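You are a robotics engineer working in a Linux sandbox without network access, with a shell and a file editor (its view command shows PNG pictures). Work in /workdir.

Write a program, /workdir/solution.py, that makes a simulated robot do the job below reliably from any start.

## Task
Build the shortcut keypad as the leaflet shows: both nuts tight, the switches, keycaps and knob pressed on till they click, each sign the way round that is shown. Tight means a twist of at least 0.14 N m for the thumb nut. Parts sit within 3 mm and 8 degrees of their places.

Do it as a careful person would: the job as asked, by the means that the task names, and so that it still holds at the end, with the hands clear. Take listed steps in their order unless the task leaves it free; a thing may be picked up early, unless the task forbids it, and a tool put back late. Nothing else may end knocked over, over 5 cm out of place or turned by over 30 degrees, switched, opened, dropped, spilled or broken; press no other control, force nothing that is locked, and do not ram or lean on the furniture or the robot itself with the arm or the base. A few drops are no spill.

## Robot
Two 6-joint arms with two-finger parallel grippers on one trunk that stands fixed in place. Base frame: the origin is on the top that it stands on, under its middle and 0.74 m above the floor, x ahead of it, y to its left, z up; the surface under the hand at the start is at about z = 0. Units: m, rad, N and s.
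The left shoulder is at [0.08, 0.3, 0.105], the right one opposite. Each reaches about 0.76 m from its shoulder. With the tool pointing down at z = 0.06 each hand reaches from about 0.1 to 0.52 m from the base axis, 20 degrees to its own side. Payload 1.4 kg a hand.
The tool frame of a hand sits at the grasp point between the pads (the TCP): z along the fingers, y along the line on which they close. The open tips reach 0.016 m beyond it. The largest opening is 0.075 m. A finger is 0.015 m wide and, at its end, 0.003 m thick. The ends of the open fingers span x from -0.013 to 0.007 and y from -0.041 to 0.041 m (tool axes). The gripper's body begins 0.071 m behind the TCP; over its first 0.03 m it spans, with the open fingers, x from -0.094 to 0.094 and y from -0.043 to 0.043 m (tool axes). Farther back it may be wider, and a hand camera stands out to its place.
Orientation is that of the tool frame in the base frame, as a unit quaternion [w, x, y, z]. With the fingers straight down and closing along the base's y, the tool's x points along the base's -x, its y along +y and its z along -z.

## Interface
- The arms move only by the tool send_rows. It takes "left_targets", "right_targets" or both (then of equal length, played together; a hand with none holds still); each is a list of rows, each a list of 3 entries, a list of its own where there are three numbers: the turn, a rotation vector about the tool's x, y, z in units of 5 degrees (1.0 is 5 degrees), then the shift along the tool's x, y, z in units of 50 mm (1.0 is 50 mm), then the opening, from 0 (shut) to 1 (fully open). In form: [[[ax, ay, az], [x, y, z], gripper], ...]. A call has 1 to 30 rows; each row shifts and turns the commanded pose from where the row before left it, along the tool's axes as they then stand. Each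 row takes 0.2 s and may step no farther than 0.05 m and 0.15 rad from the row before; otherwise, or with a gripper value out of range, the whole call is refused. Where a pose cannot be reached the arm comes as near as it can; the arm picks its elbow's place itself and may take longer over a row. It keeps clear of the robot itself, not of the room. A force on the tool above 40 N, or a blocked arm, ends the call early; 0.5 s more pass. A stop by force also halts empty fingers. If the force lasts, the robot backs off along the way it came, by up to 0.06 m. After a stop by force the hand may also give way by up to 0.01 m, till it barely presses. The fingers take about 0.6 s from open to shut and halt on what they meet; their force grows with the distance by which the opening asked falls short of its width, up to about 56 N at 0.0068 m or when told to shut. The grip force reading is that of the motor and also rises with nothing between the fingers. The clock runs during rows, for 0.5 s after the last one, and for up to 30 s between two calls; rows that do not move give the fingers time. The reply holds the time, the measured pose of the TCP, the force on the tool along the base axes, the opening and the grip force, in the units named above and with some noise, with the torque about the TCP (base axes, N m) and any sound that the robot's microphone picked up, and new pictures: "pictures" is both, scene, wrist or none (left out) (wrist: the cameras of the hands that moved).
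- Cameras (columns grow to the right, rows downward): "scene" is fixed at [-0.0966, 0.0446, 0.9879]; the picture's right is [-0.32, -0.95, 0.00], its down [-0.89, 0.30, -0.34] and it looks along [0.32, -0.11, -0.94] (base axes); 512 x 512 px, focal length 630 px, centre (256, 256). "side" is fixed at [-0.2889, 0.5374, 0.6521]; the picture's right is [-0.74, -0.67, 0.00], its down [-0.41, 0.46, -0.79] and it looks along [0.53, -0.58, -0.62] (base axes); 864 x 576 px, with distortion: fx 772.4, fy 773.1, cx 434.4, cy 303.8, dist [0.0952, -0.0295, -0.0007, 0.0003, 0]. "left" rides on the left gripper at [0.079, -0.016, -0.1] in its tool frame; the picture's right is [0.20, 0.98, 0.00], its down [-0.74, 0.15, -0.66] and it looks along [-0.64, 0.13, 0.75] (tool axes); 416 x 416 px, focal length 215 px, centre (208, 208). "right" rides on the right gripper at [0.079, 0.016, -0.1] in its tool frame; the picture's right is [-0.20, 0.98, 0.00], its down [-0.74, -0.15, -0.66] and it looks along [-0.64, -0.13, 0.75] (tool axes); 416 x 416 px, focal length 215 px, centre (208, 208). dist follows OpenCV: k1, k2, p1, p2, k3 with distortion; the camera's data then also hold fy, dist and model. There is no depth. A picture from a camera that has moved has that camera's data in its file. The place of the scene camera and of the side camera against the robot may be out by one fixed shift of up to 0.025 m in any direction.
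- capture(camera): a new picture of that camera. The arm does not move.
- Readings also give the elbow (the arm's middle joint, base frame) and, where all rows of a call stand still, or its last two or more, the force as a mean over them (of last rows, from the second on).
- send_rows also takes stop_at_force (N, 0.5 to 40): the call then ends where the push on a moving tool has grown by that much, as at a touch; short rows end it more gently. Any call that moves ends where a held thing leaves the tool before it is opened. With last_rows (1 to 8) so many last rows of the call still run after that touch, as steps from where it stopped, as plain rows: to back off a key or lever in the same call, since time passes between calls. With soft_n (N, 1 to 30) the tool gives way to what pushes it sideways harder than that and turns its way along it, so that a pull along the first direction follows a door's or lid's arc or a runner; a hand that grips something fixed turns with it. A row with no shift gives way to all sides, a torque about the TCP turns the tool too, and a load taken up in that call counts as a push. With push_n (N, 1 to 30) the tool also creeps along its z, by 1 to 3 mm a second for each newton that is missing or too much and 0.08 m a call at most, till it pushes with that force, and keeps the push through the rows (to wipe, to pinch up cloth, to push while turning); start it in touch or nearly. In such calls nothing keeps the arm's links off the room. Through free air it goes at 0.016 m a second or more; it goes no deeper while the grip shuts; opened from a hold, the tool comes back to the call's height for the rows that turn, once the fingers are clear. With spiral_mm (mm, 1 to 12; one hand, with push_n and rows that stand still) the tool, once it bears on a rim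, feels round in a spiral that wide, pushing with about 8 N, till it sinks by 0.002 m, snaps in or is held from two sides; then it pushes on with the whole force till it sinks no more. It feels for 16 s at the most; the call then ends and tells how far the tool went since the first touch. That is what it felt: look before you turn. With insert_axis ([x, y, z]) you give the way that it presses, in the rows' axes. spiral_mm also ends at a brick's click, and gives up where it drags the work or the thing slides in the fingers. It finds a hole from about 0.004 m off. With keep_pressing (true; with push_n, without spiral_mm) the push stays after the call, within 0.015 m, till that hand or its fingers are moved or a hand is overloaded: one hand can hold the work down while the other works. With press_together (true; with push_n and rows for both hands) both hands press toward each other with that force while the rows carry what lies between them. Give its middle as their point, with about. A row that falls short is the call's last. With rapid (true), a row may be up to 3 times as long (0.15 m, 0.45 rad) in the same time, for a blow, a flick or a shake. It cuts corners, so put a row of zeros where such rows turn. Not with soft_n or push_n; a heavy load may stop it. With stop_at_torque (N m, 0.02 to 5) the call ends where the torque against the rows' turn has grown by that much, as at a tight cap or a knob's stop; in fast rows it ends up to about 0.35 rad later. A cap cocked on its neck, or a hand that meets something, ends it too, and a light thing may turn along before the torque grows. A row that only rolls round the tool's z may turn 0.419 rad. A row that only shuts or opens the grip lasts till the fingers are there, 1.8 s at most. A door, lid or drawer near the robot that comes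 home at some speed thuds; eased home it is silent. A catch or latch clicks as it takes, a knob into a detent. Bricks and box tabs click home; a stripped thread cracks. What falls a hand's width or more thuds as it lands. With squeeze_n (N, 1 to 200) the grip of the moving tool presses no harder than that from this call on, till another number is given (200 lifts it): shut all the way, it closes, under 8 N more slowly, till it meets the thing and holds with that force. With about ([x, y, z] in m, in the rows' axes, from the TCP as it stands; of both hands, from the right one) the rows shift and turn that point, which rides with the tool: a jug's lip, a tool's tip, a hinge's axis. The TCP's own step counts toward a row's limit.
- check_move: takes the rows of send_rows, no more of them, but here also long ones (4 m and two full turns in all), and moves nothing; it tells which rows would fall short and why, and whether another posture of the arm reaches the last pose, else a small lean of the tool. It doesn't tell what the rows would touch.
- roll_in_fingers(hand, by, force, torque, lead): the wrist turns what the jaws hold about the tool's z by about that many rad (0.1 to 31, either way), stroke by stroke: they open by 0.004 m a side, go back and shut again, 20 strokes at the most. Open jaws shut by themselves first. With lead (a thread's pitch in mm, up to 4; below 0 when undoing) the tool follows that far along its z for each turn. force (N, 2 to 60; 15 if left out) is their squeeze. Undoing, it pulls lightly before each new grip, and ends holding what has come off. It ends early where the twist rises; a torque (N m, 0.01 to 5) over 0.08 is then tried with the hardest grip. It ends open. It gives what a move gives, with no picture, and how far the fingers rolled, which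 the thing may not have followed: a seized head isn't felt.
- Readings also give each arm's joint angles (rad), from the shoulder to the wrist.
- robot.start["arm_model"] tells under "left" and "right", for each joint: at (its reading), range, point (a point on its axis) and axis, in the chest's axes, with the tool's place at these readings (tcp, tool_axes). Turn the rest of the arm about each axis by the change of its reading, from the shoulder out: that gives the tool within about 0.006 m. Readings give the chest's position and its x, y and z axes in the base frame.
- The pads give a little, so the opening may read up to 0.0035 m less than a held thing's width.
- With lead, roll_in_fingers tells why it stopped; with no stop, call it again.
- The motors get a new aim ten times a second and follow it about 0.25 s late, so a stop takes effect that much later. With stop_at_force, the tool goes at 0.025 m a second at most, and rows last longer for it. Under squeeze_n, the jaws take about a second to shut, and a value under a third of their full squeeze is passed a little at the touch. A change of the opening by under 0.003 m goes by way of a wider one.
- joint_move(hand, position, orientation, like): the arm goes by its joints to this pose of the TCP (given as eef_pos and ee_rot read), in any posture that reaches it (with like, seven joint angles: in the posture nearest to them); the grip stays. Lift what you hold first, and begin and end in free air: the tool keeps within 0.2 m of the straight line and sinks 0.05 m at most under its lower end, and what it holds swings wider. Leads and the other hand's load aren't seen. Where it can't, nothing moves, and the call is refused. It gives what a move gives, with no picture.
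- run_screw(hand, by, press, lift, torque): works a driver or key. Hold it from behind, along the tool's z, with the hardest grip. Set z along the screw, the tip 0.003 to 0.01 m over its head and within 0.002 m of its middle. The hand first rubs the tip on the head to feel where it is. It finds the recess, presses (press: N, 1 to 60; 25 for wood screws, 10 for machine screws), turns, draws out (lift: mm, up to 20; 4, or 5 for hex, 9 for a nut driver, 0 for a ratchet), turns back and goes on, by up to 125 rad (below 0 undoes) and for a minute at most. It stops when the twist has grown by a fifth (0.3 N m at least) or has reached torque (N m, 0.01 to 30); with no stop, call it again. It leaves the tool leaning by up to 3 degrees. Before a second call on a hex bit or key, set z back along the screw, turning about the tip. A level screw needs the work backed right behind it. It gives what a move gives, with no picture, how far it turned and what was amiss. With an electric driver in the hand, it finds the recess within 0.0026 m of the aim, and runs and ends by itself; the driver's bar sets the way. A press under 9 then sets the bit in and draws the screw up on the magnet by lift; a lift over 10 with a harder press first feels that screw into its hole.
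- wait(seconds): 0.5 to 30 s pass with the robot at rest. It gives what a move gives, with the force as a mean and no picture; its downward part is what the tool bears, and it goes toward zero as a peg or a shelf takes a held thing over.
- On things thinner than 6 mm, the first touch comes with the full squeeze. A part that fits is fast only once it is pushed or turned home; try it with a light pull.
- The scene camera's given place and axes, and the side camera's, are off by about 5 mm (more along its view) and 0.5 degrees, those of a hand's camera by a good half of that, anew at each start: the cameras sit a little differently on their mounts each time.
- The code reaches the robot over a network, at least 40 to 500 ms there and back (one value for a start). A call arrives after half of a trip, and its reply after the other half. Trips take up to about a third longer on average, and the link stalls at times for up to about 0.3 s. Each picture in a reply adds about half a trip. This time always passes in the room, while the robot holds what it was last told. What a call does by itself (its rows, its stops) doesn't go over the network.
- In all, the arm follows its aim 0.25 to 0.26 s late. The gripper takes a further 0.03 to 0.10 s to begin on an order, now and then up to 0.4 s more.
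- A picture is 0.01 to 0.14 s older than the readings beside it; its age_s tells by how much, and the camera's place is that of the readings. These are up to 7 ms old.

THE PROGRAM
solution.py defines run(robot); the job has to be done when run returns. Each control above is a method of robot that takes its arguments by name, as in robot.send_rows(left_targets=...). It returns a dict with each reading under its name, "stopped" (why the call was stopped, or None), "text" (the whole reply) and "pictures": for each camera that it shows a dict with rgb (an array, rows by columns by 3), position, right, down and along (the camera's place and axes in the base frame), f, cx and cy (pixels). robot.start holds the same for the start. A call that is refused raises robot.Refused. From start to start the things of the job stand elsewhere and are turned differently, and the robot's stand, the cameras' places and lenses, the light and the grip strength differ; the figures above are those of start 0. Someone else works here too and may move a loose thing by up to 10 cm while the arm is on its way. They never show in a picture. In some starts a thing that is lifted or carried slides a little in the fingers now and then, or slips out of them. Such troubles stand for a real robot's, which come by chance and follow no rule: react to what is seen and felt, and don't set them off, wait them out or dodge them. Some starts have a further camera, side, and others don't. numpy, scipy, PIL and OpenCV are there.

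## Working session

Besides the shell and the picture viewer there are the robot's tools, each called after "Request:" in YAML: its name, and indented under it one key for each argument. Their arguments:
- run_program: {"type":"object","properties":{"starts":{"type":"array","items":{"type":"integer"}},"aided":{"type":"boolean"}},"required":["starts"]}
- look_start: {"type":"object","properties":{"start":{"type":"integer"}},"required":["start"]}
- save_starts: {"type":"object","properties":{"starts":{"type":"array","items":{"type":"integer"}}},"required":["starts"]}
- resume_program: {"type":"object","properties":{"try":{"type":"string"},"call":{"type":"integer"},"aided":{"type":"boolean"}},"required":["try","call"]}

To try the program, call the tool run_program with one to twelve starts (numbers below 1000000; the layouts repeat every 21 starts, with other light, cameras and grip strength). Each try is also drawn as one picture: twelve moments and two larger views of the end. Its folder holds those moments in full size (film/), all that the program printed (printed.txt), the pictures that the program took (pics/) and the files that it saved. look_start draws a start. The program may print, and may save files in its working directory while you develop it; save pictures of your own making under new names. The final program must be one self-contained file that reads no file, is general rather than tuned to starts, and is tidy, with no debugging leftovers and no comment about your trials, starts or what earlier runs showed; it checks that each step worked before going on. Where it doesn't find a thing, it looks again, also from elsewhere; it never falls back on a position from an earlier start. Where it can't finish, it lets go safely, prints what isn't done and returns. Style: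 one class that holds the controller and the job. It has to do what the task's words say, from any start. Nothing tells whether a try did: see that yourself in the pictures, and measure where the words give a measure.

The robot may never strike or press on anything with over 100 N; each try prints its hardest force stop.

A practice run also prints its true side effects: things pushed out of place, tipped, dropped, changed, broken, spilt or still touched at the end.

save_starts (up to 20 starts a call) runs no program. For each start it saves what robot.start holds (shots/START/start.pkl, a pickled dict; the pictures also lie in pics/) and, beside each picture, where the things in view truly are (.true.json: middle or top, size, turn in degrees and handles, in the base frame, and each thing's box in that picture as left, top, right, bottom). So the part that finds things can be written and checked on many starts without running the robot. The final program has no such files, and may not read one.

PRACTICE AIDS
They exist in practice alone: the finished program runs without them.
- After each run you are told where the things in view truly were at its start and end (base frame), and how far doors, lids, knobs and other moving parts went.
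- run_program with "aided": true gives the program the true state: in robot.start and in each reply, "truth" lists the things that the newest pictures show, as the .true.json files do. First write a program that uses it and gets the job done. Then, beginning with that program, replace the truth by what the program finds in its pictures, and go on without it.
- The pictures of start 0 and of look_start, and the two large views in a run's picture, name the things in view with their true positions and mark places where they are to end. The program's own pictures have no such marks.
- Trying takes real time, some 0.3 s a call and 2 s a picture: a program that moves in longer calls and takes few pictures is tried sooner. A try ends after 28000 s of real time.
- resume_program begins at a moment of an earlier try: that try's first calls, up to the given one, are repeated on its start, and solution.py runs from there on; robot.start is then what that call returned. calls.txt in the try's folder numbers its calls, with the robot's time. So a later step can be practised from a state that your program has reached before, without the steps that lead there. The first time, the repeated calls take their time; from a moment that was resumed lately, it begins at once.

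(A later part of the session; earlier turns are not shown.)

```bash
cd /workdir && ls && wc -l src/*.py && cat exp067.py && cat dv.py
```

```text
__pycache__
a1.py
a10.py
a11.py
a12.py
a13.py
a14.py
a15.py
a16.py
a17.py
a18.py
a19.py
a2.py
a20.py
a21.py
a22.py
a23.py
a24.py
a25.py
a26.py
a27.py
a3.py
a4.py
a5.py
a6.py
a7.py
a8.py
a9.py
ba.py
base.py
c1.py
c2.py
c3.py
cal.py
cal0.pkl
calib0.py
coll.npy
coll.pkl
coll0.npy
coll1.npy
ctl.py
dev.py
dv.py
e1.py
e2.py
e3.py
e4.py
e5.py
ed.py
exp059.py
exp061.py
exp062.py
exp064.py
exp065.py
exp067.py
fake.py
fin.py
final.py
finger.pkl
g1.py
g2.py
g3.py
g4.py
g5.py
g6.py
g7.py
hard.pkl
hop.py
hs.py
hs2.py
hs3.py
kp.py
lag.pkl
lag2.pkl
lag3.pkl
last.py
lg.py
lg2.py
lr.py
lv.sh
map.pkl
mk.sh
mont.py
o.txt
o1.pkl
o1.py
o1.txt
o2.pkl
o2.txt
p1.py
p2.py
p3.py
p4.py
p5.py
pics
q1.py
q2.py
q3.py
q4.py
q5.py
q6.py
q7.py
q8.py
rp.py
rs.py
runs
shots
sm.py
solution.py
src
src_053
src_058
src_059
src_061
src_066
src_old6
st
start0
t1.py
t10.py
t11.py
t12.py
t13.py
t14.py
t15.py
t16.py
t17.py
t18.py
t19.py
t2.py
t20.py
t21.py
t22.py
t3.py
t4.py
t5.py
t6.py
t7.py
t8.py
t9.py
truth.py
u1.py
u2.py
v1.py
v2.py
v3.py
vf.py
view
views0.pkl
vis0.py
w1.py
w10.py
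w11.py
w12.py
w13.py
w14.py
w15.py
w16.py
w2.py
w3.py
w4.py
w5.py
w6.py
w7.py
w8.py
w9.py
x1.py
x2.py
x3.py
y1.py
y2.py
y3.py
y4.py
y5.py
    72 src/00_head.py
    89 src/10_math.py
   162 src/15_shapes.py
   276 src/20_arm.py
   226 src/30_camera.py
   219 src/40_find.py
   192 src/50_plan.py
   543 src/60_handle.py
    95 src/70_job.py
  1874 total
import sys,os;sys.path.insert(0,'/workdir')
from dv import *
class Exp(Dev):
    limit=1700
def run(robot): session(robot,Exp)
import os
for k in('OMP_NUM_THREADS','OPENBLAS_NUM_THREADS'): os.environ[k]='1'
import sys,pickle,glob,time; sys.path.insert(0,'/workdir')
from kp import *
import kp
cv2.setNumThreads(1)
np.set_printoptions(suppress=True,linewidth=220,precision=1)
class Tap:
    """logs every call"""
    def __init__(s,r): s.r=r;s.start=r.start;s.Refused=r.Refused;s.log=[('start',{},r.start)]
    def __getattr__(s,n):
        def f(**k):
            r=getattr(s.r,n)(**k);s.log.append((n,k,r));return r
        return f
def pack(v): return Record(**{**vars(v),'image':v.image.astype(np.uint8)})
def save(b,name='state.pkl',**extra):
    d={k:v for k,v in vars(b).items() if k not in('robot','reply','views')};d['views']=[pack(v) for v in b.views];d.update(extra);pickle.dump(d,open(name,'wb'))
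def restore(run,name='state.pkl',cls=None):
    b=object.__new__(cls or KeypadBuilder);vars(b).update(pickle.load(open((glob.glob('/workdir/runs/'+run)+glob.glob('/workdir/st/'+run))[0]+'/'+name,'rb')))
    for v in b.views+getattr(b,'close',[]): v.image=v.image.astype(np.float32)
    return b
KINDS=dict(base=BASE,board=BOARD,plate=PLATE,nut=NUT,switch=SWITCH,keycap=CAP,knob=KNOB)
def rekind(b):
    new=leaflet()
    for n in new:
        t=[t for t in b.things if t.name==n.name][0];k=[f.kind for f in t.forms].index(t.kind) if hasattr(t,'forms') else 0
        vars(n).update({a:v for a,v in vars(t).items() if a in('pose','slot','done','upset','turned','tried')},**vars(n.forms[min(k,len(n.forms)-1)]))
    for a in b.arms:
        if a.load: a.load=[n for n in new if n.name==a.load.name][0]
    b.things=new;b.base,b.board,b.plate=new[:3];b.nuts=new[3:5]
    for k,v in dict(rear=level(.6),clicks=0,table=((.26,0),(.32,.7))).items(): vars(b).setdefault(k,v)
    return b
def fmt(x):
    if isinstance(x,np.ndarray): return '['+' '.join('%.1f'%v for v in x.ravel())+']'
    if isinstance(x,(float,np.floating)): return '%.2f'%x if abs(x)<1 else '%.1f'%x
    return str(x)
class Dev(KeypadBuilder):
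    """logs notes to log.txt, fits to fits.pkl, checkpoints to cp_N.pkl"""
    calls0=0;stop=None;cur='';limit=1700
    def calls(s): return s.calls0+len(s.robot.log)-1
    def note(s,*w):
        if w[0]=='short?' and not w[1]: return
        if w[0]=='checkpoint':
            pickle.dump({**{k:v for k,v in vars(s).items() if k not in('robot','reply','views','fits')},'views':[Record(**{**vars(v),'image':None,'free':None}) for v in s.views],'calls0':s.calls()},open('cp_%s.pkl'%w[1].replace(' ','_'),'wb'))
            if not s.calls0 and w[1]=='board': save(s)
        k=[i for i,x in enumerate(w) if hasattr(x,'camera')]
        if k:
            v=w[k[0]];s.fits=getattr(s,'fits',[]);w,rest=w[:k[0]]+('#%d'%len(s.fits),),w[k[0]+1:]
            s.fits.append((w[0],s.calls(),Record(**{**vars(pack(v)),'arm':Record(name=v.arm.name,lens=v.arm.lens)}),*[np.array(x,np.float32) for x in rest],s.reply.get('truth')))
        if w[0]=='checkpoint': s.cur=w[1]
        if w[0] in('ends','located','confirm','load','sunk','eased','MISHAP','gap','left','aligned'):
            key=s.cur.replace('first ','').replace('second ','').split()[0];me=[t for t in s.things if t.name==s.cur]
            T=[t for t in s.reply.get('truth') or [] if key in t['name']]
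            if T and me and me[0].pose is not None:
                a=s.busy;p=(s.tool(a)[:3,3] if a else me[0].pose[:3,3]);t=min(T,key=lambda t:norm(np.array(t['centre'])-p))
                w=w+('| z%d-%d t%d'%(t['foot_top_z'][0]*1e3,t['foot_top_z'][1]*1e3,t['tilt']),)+((np.array(t['centre'][:2])*1e3,) if w[0]=='MISHAP' else ())
        if s.calls()>s.limit: raise KeyboardInterrupt
        open('log.txt','a').write('%d %.0fs '%(s.calls(),s.reply['clock'])+' '.join(map(fmt,w))+'\n')
        if w[0]=='checkpoint' and w[1]==s.stop: raise KeyboardInterrupt
def session(robot,cls=Dev,resume=None,stop=None,job=None):
    import traceback
    r=Tap(robot)
    if resume:
        b=object.__new__(cls);vars(b).update(pickle.load(open(glob.glob('/workdir/runs/'+resume[0])[0]+'/cp_%s.pkl'%resume[1],'rb')));rekind(b);b.robot=r;b.reply=robot.start
    else: b=cls(r)
    b.stop=stop
    try: (job or cls.work)(b)
    except KeyboardInterrupt: pass
    except Exception as e: open('log.txt','a').write(traceback.format_exc());print('EXC',repr(e)[:200])
    finally:
        pickle.dump(getattr(b,'fits',[]),open('fits.pkl','wb'));pickle.dump([(n,k,{a:c for a,c in x.items() if a!='pictures'}) for n,k,x in r.log],open('log.pkl','wb'));print('cpu %.0f'%time.process_time())
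```

```bash
cd /workdir && cat src/00_head.py src/10_math.py src/20_arm.py
```

```text
"""Builds the shortcut keypad with two soft arms and their hand cameras.

Lengths are in m and angles in rad, except in the tables of shapes, which are in mm.
A pose is a 4 x 4 matrix.  The keypad's frame lies on the table midway between its studs,
with x toward the knob and y away from the wooden strip.
"""
import itertools
import re
from collections import Counter

import cv2
import numpy as np
from numpy.linalg import inv, norm
from scipy.ndimage import maximum_filter
from scipy.optimize import linear_sum_assignment
from scipy.signal import fftconvolve
from scipy.spatial import ConvexHull, cKDTree
from scipy.spatial.transform import Rotation

MM = 1e-3
DEG = np.pi / 180
JOINTS = [0, 1, 3, 4, 5, 6]
FULL_GAP = 0.075
FLAT = [0, 0, 1, 0, 0, -1]
DOWN = np.diag([-1.0, 1.0, -1.0, 1.0])

# Friction: how far a joint trails its aim while it moves, and how far it may at rest.
SLIDE = np.array([4, 8.5, 7, 6, 6.5, 6]) * 1e-3
STICK = 2 * SLIDE
BACKLASH = np.array([2.2, 0, 0, 0, 0, 0]) * 1e-3
STIFFNESS = np.array([80, 80, 80, 10, 10, 10])
STRAIGHT_ELBOW = 0.68
LINK_MASSES = np.array([0, 1.3, 1.2, 0.4, 0.4, 0.7])

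# Errors of an arm, usual value and spread.  The rows: joint offsets, sag per N m of gravity,
# twist of the arm's foot, twist of the camera's mount.
USUAL_ERRORS = np.array([[0, 0, 24, 0, 0, 0], [0, 1.2, 0, 24, 35, 0],
                         [0, 0, 0, 0, -14, 0], [0, 0, 0, 0, 0, 0]]) * 1e-3
ERROR_SPREAD = np.array([[25, 20, 20, 55, 40, 35], [0, 1, 1.5, 6, 10, 0],
                         [8, 8, 6, 8, 8, 0], [0.4, 0.4, 0.4, 3, 3, 3]]) * 1e-3

# Joint angles of the views over the table; the same angles give the mirrored pose on the right.
SURVEY = [[-0.9, -0.4, 1.9, 1.4, 1.8, -1.7], [-0.1, -0.3, 1.9, 1.4, 1.9, -1.5],
          [0.9, 0.0, 1.8, 1.3, 2.0, -1.8], [1.1, -0.3, 1.9, 1.4, 1.7, -1.3],
          [0.9, 0.4, 1.2, 1.35, 1.6, 0.0], [0.6, -0.2, 1.9, 1.3, 1.3, 1.4],
          [0.5, -0.3, 2.0, 1.3, 1.1, 1.9], [0.3, -0.3, 2.0, 1.3, 1.3, 1.8],
          [-0.7, -0.3, 1.9, 1.0, 1.3, 1.8], [-0.9, 0.0, 1.8, 1.3, 1.1, 1.7],
          [-1.6, -0.3, 2.0, 1.3, 1.2, 1.5], [-1.3, -0.3, 1.8, 1.4, 1.3, 1.1]]
PARK = np.array([-0.9, -0.1, 1.7, 1.4, 1.57, 0.0])

# Outlines of the left hand's fingers as its camera sees them: x, outward from the pad, z.
FINGERS = np.array([[[13.1, 15.9, -47.7], [9.7, 6.2, -17.2], [5.2, 3.1, 15.2],
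                     [5.2, 0.3, 15.2], [-8.3, -0.1, 11.6], [-41.0, 0.8, -36.6]],
                    [[12.8, 13.4, -48.1], [9.5, 4.6, -16.4], [5.8, 2.9, 14.8],
                     [5.8, 0.1, 14.8], [-7.2, 0.4, 15.3], [-41.9, -0.5, -36.1]]]) * MM
# Cross sections of a finger from its tip up: z, least x, greatest x, thickness.
FINGER_SECTIONS = np.array([[15.2, -8, 5.5, 3], [-17, -29, 9.6, 5.5],
                            [-48, -46, 13, 15], [-68, -50, 16, 29]]) * MM
TIP = 15.2 * MM
PAD = -1.3 * MM
TIPS = np.array([[-1, 0, 0, PAD], [0, 1, 0, 0], [0, 0, -1, TIP], [0, 0, 0, 1]])
LOOKOUT = 52 * MM
LEAN = 9 * DEG
CRUISE = 0.085
OPENING = 15 * MM
HOVER = 35 * MM
GIVE = 0.1 * MM
TIGHT = 0.27
FIRM = 40
LIGHT = 4
DIAGONALS = np.array([[1, 1], [-1, -1], [1, -1], [-1, 1]]) / np.sqrt(2)
ROLL = 72 * DEG


class Record:
    """A plain bundle of named values."""

    def __init__(self, **values):
        vars(self).update(values)


def turn(vector):
    """Rotation matrices of rotation vectors."""
    vector = np.asarray(vector, float)
    angle = norm(vector, axis=-1)[..., None, None] + 1e-30
    skew = np.cross(np.eye(3), vector[..., None, :]) / angle
    return np.eye(3) + np.sin(angle) * skew + (1 - np.cos(angle)) * skew @ skew


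def frame(rotation, position):
    """Poses of rotations and positions."""
    rotation, position = np.asarray(rotation, float), np.asarray(position, float)
    pose = np.zeros(np.broadcast_shapes(rotation.shape[:-2], position.shape[:-1]) + (4, 4))
    pose[..., :3, :3], pose[..., :3, 3], pose[..., 3, 3] = rotation, position, 1
    return pose


def twist(vector):
    """Poses of six numbers: a shift and a rotation vector."""
    vector = np.asarray(vector, float)
    return frame(turn(vector[..., 3:]), vector[..., :3])


def untwist(pose):
    return np.r_[pose[:3, 3], Rotation.from_matrix(pose[:3, :3]).as_rotvec()]


def level(x=0.0, y=0.0, z=0.0, yaw=0.0):
    """Poses that are only shifted and turned about z."""
    return twist(np.stack(np.broadcast_arrays(x, y, z, 0, 0, yaw), -1))


def heading(pose):
    return np.arctan2(pose[..., 1, 0], pose[..., 0, 0])


def wrap(angle):
    return (angle + np.pi) % (2 * np.pi) - np.pi


def levelled(pose):
    return level(*pose[:3, 3], heading(pose))


def at_height(pose, z):
    return level(0, 0, z - pose[2, 3]) @ pose


def backed(tool, distance):
    """A pose of the tool, drawn back along its fingers."""
    return tool @ level(z=-distance)


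def carry(pose, points):
    """The points of a frame, seen from outside it."""
    return points @ np.swapaxes(pose[..., :3, :3], -1, -2) + pose[..., None, :3, 3]


def unit(vectors):
    return vectors / (norm(vectors, axis=-1, keepdims=True) + 1e-12)


def span(half, step):
    """Even steps from -half to half."""
    return np.linspace(-half, half, 2 * round(half / step) + 1)


def grid(*ranges):
    """All combinations of the ranges' values, one row for each range."""
    return np.reshape(np.meshgrid(*ranges, indexing='ij'), (len(ranges), -1))


def edge_points(corners, counts):
    """Points spread along a line through the corners, each with the line's direction."""
    points = [a + np.outer((np.arange(n) + 1) / (n + 1), b - a)
              for a, b, n in zip(corners, corners[1:], counts)]
    return np.vstack(points), np.repeat(unit(np.diff(corners, axis=0)), counts, axis=0)


def correlate(image, kernel):
    return fftconvolve(image, kernel[::-1, ::-1].conj(), 'same').real


class Stuck(Exception):
    """The job cannot go on."""


class Mishap(Exception):
    """A step went wrong and may be tried again."""


class KeypadBuilder:
    """The controller of both arms, and the job."""

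    def __init__(self, robot):
        self.robot = robot
        self.reply = robot.start
        self.arms = [self.make_arm('left', 1), self.make_arm('right', -1)]
        self.sounds = []
        self.clicks = 0
        self.sprung = 0
        self.views = []
        self.things = leaflet()
        self.base, self.board, self.plate = self.things[:3]
        self.nuts = self.things[3:5]
        self.base.slot, self.base.done = np.eye(4), True
        self.fixtures = []
        self.clutter = cKDTree(np.empty((0, 2)))
        self.table = (0.26, 0.0), (0.32, 0.7)
        self.rear = level(0.6)
        self.busy = None

    def note(self, *what): pass  # DEV

    # ------------------------------------------------------------------ kinematics

    def make_arm(self, name, side):
        start = self.robot.start
        model, picture = start['arm_model'][name], start['pictures'][name]
        chest = np.array([0, 0, start['chest position'][2]])
        home, limits = np.array(model['at'])[JOINTS], np.array(model['range'])[JOINTS]
        limits[2, 0] = STRAIGHT_ELBOW
        tool_axes = Rotation.from_matrix(np.array(model['tool_axes']).T).as_matrix()
        camera_axes = np.c_[picture['right'], picture['down'], picture['along']]
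        camera = frame(Rotation.from_matrix(camera_axes).as_matrix(), picture['position'])
        tcp = frame(tool_axes, model['tcp'] + chest)
        lens = np.array([[picture['f'], 0, picture['cx'] - 0.5],
                         [0, picture['f'], picture['cy'] - 0.5], [0, 0, 1]])
        return Record(name=name, side=side, home=home, limits=limits,
                      points=np.array(model['point'])[JOINTS] + chest,
                      axes=unit(np.array(model['axis'])[JOINTS]), tcp=tcp, lens=lens,
                      mount=inv(tcp) @ camera, errors=USUAL_ERRORS.copy(), motor=home.copy(),
                      link=home.copy(), aim=home.copy(), opening=1.0, gap=FULL_GAP, load=None, hold=None)

    @staticmethod
    def chain(arm, joints):
        """The tool's pose as the motors tell it, with each joint's axis and a point on it."""
        spins = turn(arm.axes * (joints - arm.home)[..., None])
        steps = frame(spins, arm.points - (spins @ arm.points[..., None])[..., 0])
        poses = np.stack(list(itertools.accumulate(np.moveaxis(steps, -3, 0), np.matmul)), -3)
        axes = (poses[..., :3, :3] @ arm.axes[..., None])[..., 0]
        points = (poses[..., :3, :3] @ arm.points[..., None])[..., 0] + poses[..., :3, 3]
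        return poses[..., 5, :, :] @ arm.tcp, axes, points

    def jacobian(self, arm, joints, offset=np.eye(4)):
        tcp, axes, points = self.chain(arm, joints)
        shifts = np.cross(axes, (tcp @ offset)[..., None, :3, 3] - points)
        return np.swapaxes(np.concatenate([shifts, axes], -1), -1, -2)

    def tool(self, arm, joints=None, errors=None):
        """The tool's true pose: the joints are off, and they sag under the links' weight."""
        joints = arm.link if joints is None else joints
        offset, sag, foot, _ = np.moveaxis(arm.errors if errors is None else errors, -2, 0)
        tcp, axes, points = self.chain(arm, joints)
        middles = points.copy()
        middles[..., 1:3, :] = (points[..., 1:3, :] + points[..., 2:4, :]) / 2
        middles[..., 5, :] = (tcp @ [-0.04, 0, -0.12, 1])[..., :3]
        beyond = np.triu(np.tile(LINK_MASSES, (6, 1)))
        levers = beyond @ middles - beyond.sum(1)[:, None] * points
        torques = (axes * np.cross(levers, [0, 0, -9.81])).sum(-1)
        return twist(foot) @ self.chain(arm, joints + offset + sag * torques)[0]

    def solve(self, arm, goal, margin=0.03):
        """The joints that truly put the tool at the goals, and which goals they reach."""
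        wrist = goal @ [-0.044, 0, -0.166, 1]
        bearing = np.arctan2(wrist[..., 1] - arm.points[0, 1], wrist[..., 0] - arm.points[0, 0])
        roll = wrap(np.arctan2(-goal[..., 0, 1], goal[..., 1, 1]) - bearing)
        joints = np.stack(np.broadcast_arrays(-bearing * arm.side, 0.3, 1.6, 1.2, 1.57, roll * arm.side), -1)
        for _ in range(12):
            pose = self.tool(arm, joints)
            skew = np.cross(pose[..., :3, :3], goal[..., :3, :3], axis=-2).sum(-1) / 2
            error = np.concatenate([(goal - pose)[..., :3, 3], skew], -1)
            if abs(error).max(initial=0) < 1e-5:
                break
            jacobian = self.jacobian(arm, joints)
            flipped = np.swapaxes(jacobian, -1, -2)
            step = np.linalg.solve(flipped @ jacobian + 1e-6 * np.eye(6), flipped @ error[..., None])[..., 0]
            joints = joints + step / np.maximum(1, abs(step).max(-1, keepdims=True) / 0.5)
        inside = (joints > arm.limits[:, 0] + margin) & (joints < arm.limits[:, 1] - margin)
        return joints, inside.all(-1) & (abs(error).max(-1) < 2e-4)

    @staticmethod
    def within(arm, joints):
        return np.clip(joints, *(arm.limits + [0.01, -0.01]).T)

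    # ------------------------------------------------------------------ motion

    def read_joints(self, arm):
        """The joint readings, made finer by the reading of the tool's pose."""
        joints = np.array(self.reply[arm.name + '_joint angles'])[JOINTS]
        w, x, y, z = self.reply[arm.name + '_ee_rot']
        pose = self.chain(arm, joints)[0]
        error = np.r_[self.reply[arm.name + '_eef_pos'] - pose[:3, 3],
                      (Rotation.from_quat([x, y, z, w]) * Rotation.from_matrix(pose[:3, :3].T)).as_rotvec()]
        weights = 1 / np.repeat([5e-5, 6e-4], 3)
        system = self.jacobian(arm, joints) * weights[:, None]
        return joints + np.linalg.solve(system.T @ system + np.eye(6) / 5e-4 ** 2, system.T @ (error * weights))

    def steps(self, arm, path):
        """The tool's shift and turn from each joint aim to the next."""
        poses = self.chain(arm, np.array(path))[0]
        return np.array([untwist(step) for step in inv(poses[:-1]) @ poses[1:]]).reshape(-1, 2, 3)

    def command(self, control, arm, path, **options):
        """Hands joint aims to a control as rows, and counts the clicks of parts that latch or spring out."""
        rows = [[(spin / (5 * DEG)).tolist(), (shift / 0.05).tolist(), arm.opening]
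                for shift, spin in self.steps(arm, [arm.aim, *path])]
        try:
            reply = control(**{arm.name + '_targets': rows}, **options)
        except self.robot.Refused as refusal:
            raise Mishap('the robot refused a move: %s' % refusal) from None
        heard = re.findall(r'\w+', reply.get('heard') or '')
        self.sounds += heard
        self.clicks += heard.count('snap') - heard.count('pop')
        self.sprung += heard.count('pop')
        return reply

    def send(self, arm, path, free=True, look=False, **options):
        """Plays joint aims, one a row, and notes where the arm has got to."""
        longest = np.array([0.046, 0.142]) * (3 if options.get('rapid') else 1)
        path = self.within(arm, path)
        for _ in range(3):
            counts = (norm(self.steps(arm, [arm.aim, *path]), axis=2) / longest).max(1)
            path = [aim for start, goal, count in zip([arm.aim, *path], path, counts)
                    for aim in np.linspace(start, goal, int(count) + 2)[1:]]
        if len(path) + look > 30:
            self.send(arm, path[:24], free, **options)
            return self.send(arm, path[24:], free, look, **options)
        self.reply = self.command(self.robot.send_rows, arm, path + path[-1:] * look,
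                                  pictures='wrist' if look else 'none', **options)
        motor = self.read_joints(arm)
        arm.motor, arm.aim = motor, motor + self.lag(arm, path, motor, free)
        arm.link = np.clip(arm.link, motor - BACKLASH, motor + BACKLASH)
        arm.gap = self.reply[arm.name + '_finger_gap']
        if arm.load and arm.gap < arm.load.kind.width - 5 * MM:
            raise Mishap('the %s slipped out of the fingers' % arm.load.name)
        if self.reply['stopped'] and 'stop_at_torque' not in options:
            raise Mishap('the %s arm was stopped: %s' % (arm.name, self.reply['stopped']))
        self.note('short?', [value for key, value in self.reply.items() if 'out of reach' in key])
        return self.make_view(arm) if look else None

    def fell_short(self):
        return any('out of reach' in key for key in self.reply)

    def lag(self, arm, path, motor, free):
        """How far the robot's aim lies from its joints after a path.  Rows are only steps, so errors would add up;
        but in free air nothing else than friction holds a joint back."""
        lag = path[-1] - motor
        if self.reply['stopped']:
            return 0 * lag
        if self.fell_short():
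            return lag.clip(-SLIDE, SLIDE)
        if not free or abs(self.reply[arm.name + '_wrist_force'][2]) > 3:
            return lag
        joints, stretch = arm.motor, 0
        for aim in path:
            step = joints.clip(aim - SLIDE, aim + SLIDE) - joints
            joints, stretch = joints + step, np.where(step * stretch < 0, step, stretch + step)
        return (lag + 0.25 * (abs(stretch) > 0.012) * (np.sign(stretch) * SLIDE - lag)).clip(-STICK, STICK)

    def route(self, arm, stops, pace=1.0):
        """Aims on straight lines in joint space, the last beyond the goal by what friction will take."""
        last = stops[-1] - ([arm.link] + list(stops))[-2]
        stops, path = [arm.aim, *stops[:-1], stops[-1] + np.tanh(last / 0.01) * (SLIDE + BACKLASH)], []
        for start, goal in zip(stops, stops[1:]):
            count = 20 * (norm(self.steps(arm, np.linspace(start, goal, 21)), axis=2) / [0.04, 0.135]).max()
            path += [*np.linspace(start, goal, int(count / pace) + 2)[1:], goal]
        return path[:-1]

    def glide(self, arm, joints, pace=1.0, **options):
        return self.send(arm, self.route(arm, [joints], pace), rapid=pace > 1, **options)

    def move(self, arm, pose, **options):
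        return self.glide(arm, self.above(arm, pose)[0], **options)

    def above(self, arm, pose, rise=0.0):
        """The joints for poses raised by so much; where wrist or elbow would end its range, the tool tips outward."""
        pose = level(0, 0, rise) @ pose
        across = unit(np.cross(pose[..., :3, 3] - arm.points[0], [0, 0, 1]))
        joints, reached = self.solve(arm, pose)
        for _ in range(6):
            excess = np.maximum(joints[..., 3:4] - arm.limits[3, 1] + 0.05,
                                0.4 * (STRAIGHT_ELBOW + 0.05 - joints[..., 2:3])).clip(0, 0.3)
            if excess.max() < 0.015:
                break
            pose = frame(turn(across * excess) @ pose[..., :3, :3], pose[..., :3, 3])
            joints, reached = self.solve(arm, pose)
        return self.within(arm, joints), reached

    def grip(self, arm, gap, **options):
        arm.opening = float(np.clip(gap / FULL_GAP, 0, 1))
        return self.send(arm, [arm.aim], free=False, **options)

    def landing(self, arm, offset, height, joints=None):
        """The joints that bring a frame on the tool to a height by the shoulder alone."""
        joints = (arm.link if joints is None else joints).copy()
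        for _ in range(3):
            joints[1] += (height - (self.tool(arm, joints) @ offset)[2, 3]) / self.jacobian(arm, joints, offset)[2, 1]
        return joints

    def hover(self, arm, offset, goal, rise, **options):
        """Goes to where the shoulder alone has to sink by so much to bring a frame on the tool to the goal."""
        joints = self.above(arm, goal @ inv(offset))[0]
        return self.glide(arm, self.landing(arm, offset, goal[2, 3] + rise, joints), **options)

    def trim(self, arm, goal, tolerance, band, offset=np.eye(4), rise=0.0, lever=0.0):
        """Nudges single joints past their friction till a frame on the tool is at a goal, or would sink onto it
        from a rise.  The height has to be right within a band, and a turn about z counts by how far it moves
        the end of the lever."""
        for _ in range(10):
            joints = self.landing(arm, offset, goal[2, 3]) if rise else arm.link
            pose, jacobian = self.tool(arm, joints) @ offset, self.jacobian(arm, joints, offset)
            error = np.r_[(goal - pose)[:3, 3], 0, 0, wrap(heading(goal) - heading(pose))]
            askew = abs(error[5]) * lever > 2 * tolerance
            step, used = np.zeros(6), [0, 1, 2] + [5] * bool(askew)
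            if askew or norm(error[:2]) > tolerance or abs(error[2]) > band:
                step[used] = np.linalg.solve(jacobian[np.ix_(used, used)], error[used])
                step[:3] *= abs(step[:3]) * norm(jacobian[:3, :3].T / [tolerance, tolerance, band], axis=1) > 0.7
            if rise:
                lift = self.landing(arm, offset, goal[2, 3] + rise, arm.link + step * [1, 0, 1, 1, 1, 1])[1] - arm.link[1]
                step[1] = lift * (abs(lift * jacobian[2, 1]) > band)
            way, lag = np.sign(step), arm.aim - arm.motor
            self.note('  trim', error[[0, 1, 2, 5]] / MM, step / MM, lag / MM)
            if not step.any() or (way * lag > 2.2 * STICK).any():
                break
            slack = way * (arm.link - arm.motor) + BACKLASH
            nudge = np.maximum(way * lag + np.maximum(0.6 * abs(step), 0.3 * SLIDE), SLIDE + slack + abs(step))
            self.send(arm, [arm.motor + np.where(step, way * nudge, lag * [1, 0.3, 0.3, 0.3, 0.3, 0.3])], free=False)

    def sink(self, arm, offset, height, force=0.0):
        """Takes a frame on the tool to a height, and so far beyond that it would push with a force.  Only the
        shoulder moves, so that friction keeps the other joints as they are."""
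        height -= force * (self.jacobian(arm, arm.link, offset)[2, 1] ** 2 / STIFFNESS[1] + 0.45 * MM)
        start = arm.motor + (arm.aim - arm.motor) * [0.6, 1, 0, 0.3, 0.3, 0.3]
        end, shoulder = start.copy(), self.landing(arm, offset, height)[1]
        end[1] = shoulder + SLIDE[1] * np.sign(shoulder - arm.link[1])
        count = int(abs(height - (self.tool(arm) @ offset)[2, 3]) / (3.5 * MM)) + 2
        self.send(arm, np.linspace(start, end, count), free=False)

    def descend(self, arm, offset, height, past):
        """Sinks till a frame on the tool bears on what it should meet at a height, or is so far past it, or
        something clicks; gives how far past it has got."""
        heard = len(self.sounds)
        for force in np.arange(4, 20, 2.5):
            self.sink(arm, offset, height, force)
            push = self.reply[arm.name + '_wrist_force'][2]
            sunk = height - (self.tool(arm) @ offset)[2, 3] - GIVE * push
            if push > 3.3 or sunk > past or 'snap' in self.sounds[heard:]:
                break
        self.note('descend', sunk / MM, force, push)
        return sunk

    def press(self, arm, pose, force, pace=0.12, aside=(0, 0), **options):
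        """Aims at a pose and so far beyond it that the tool pushes down, and maybe aside, with a force."""
        joints = self.above(arm, pose)[0]
        torques = [*aside, -force] @ self.jacobian(arm, joints)[:3]
        return self.glide(arm, joints + torques * (1 / STIFFNESS + arm.errors[1]), pace, free=False, **options)
```

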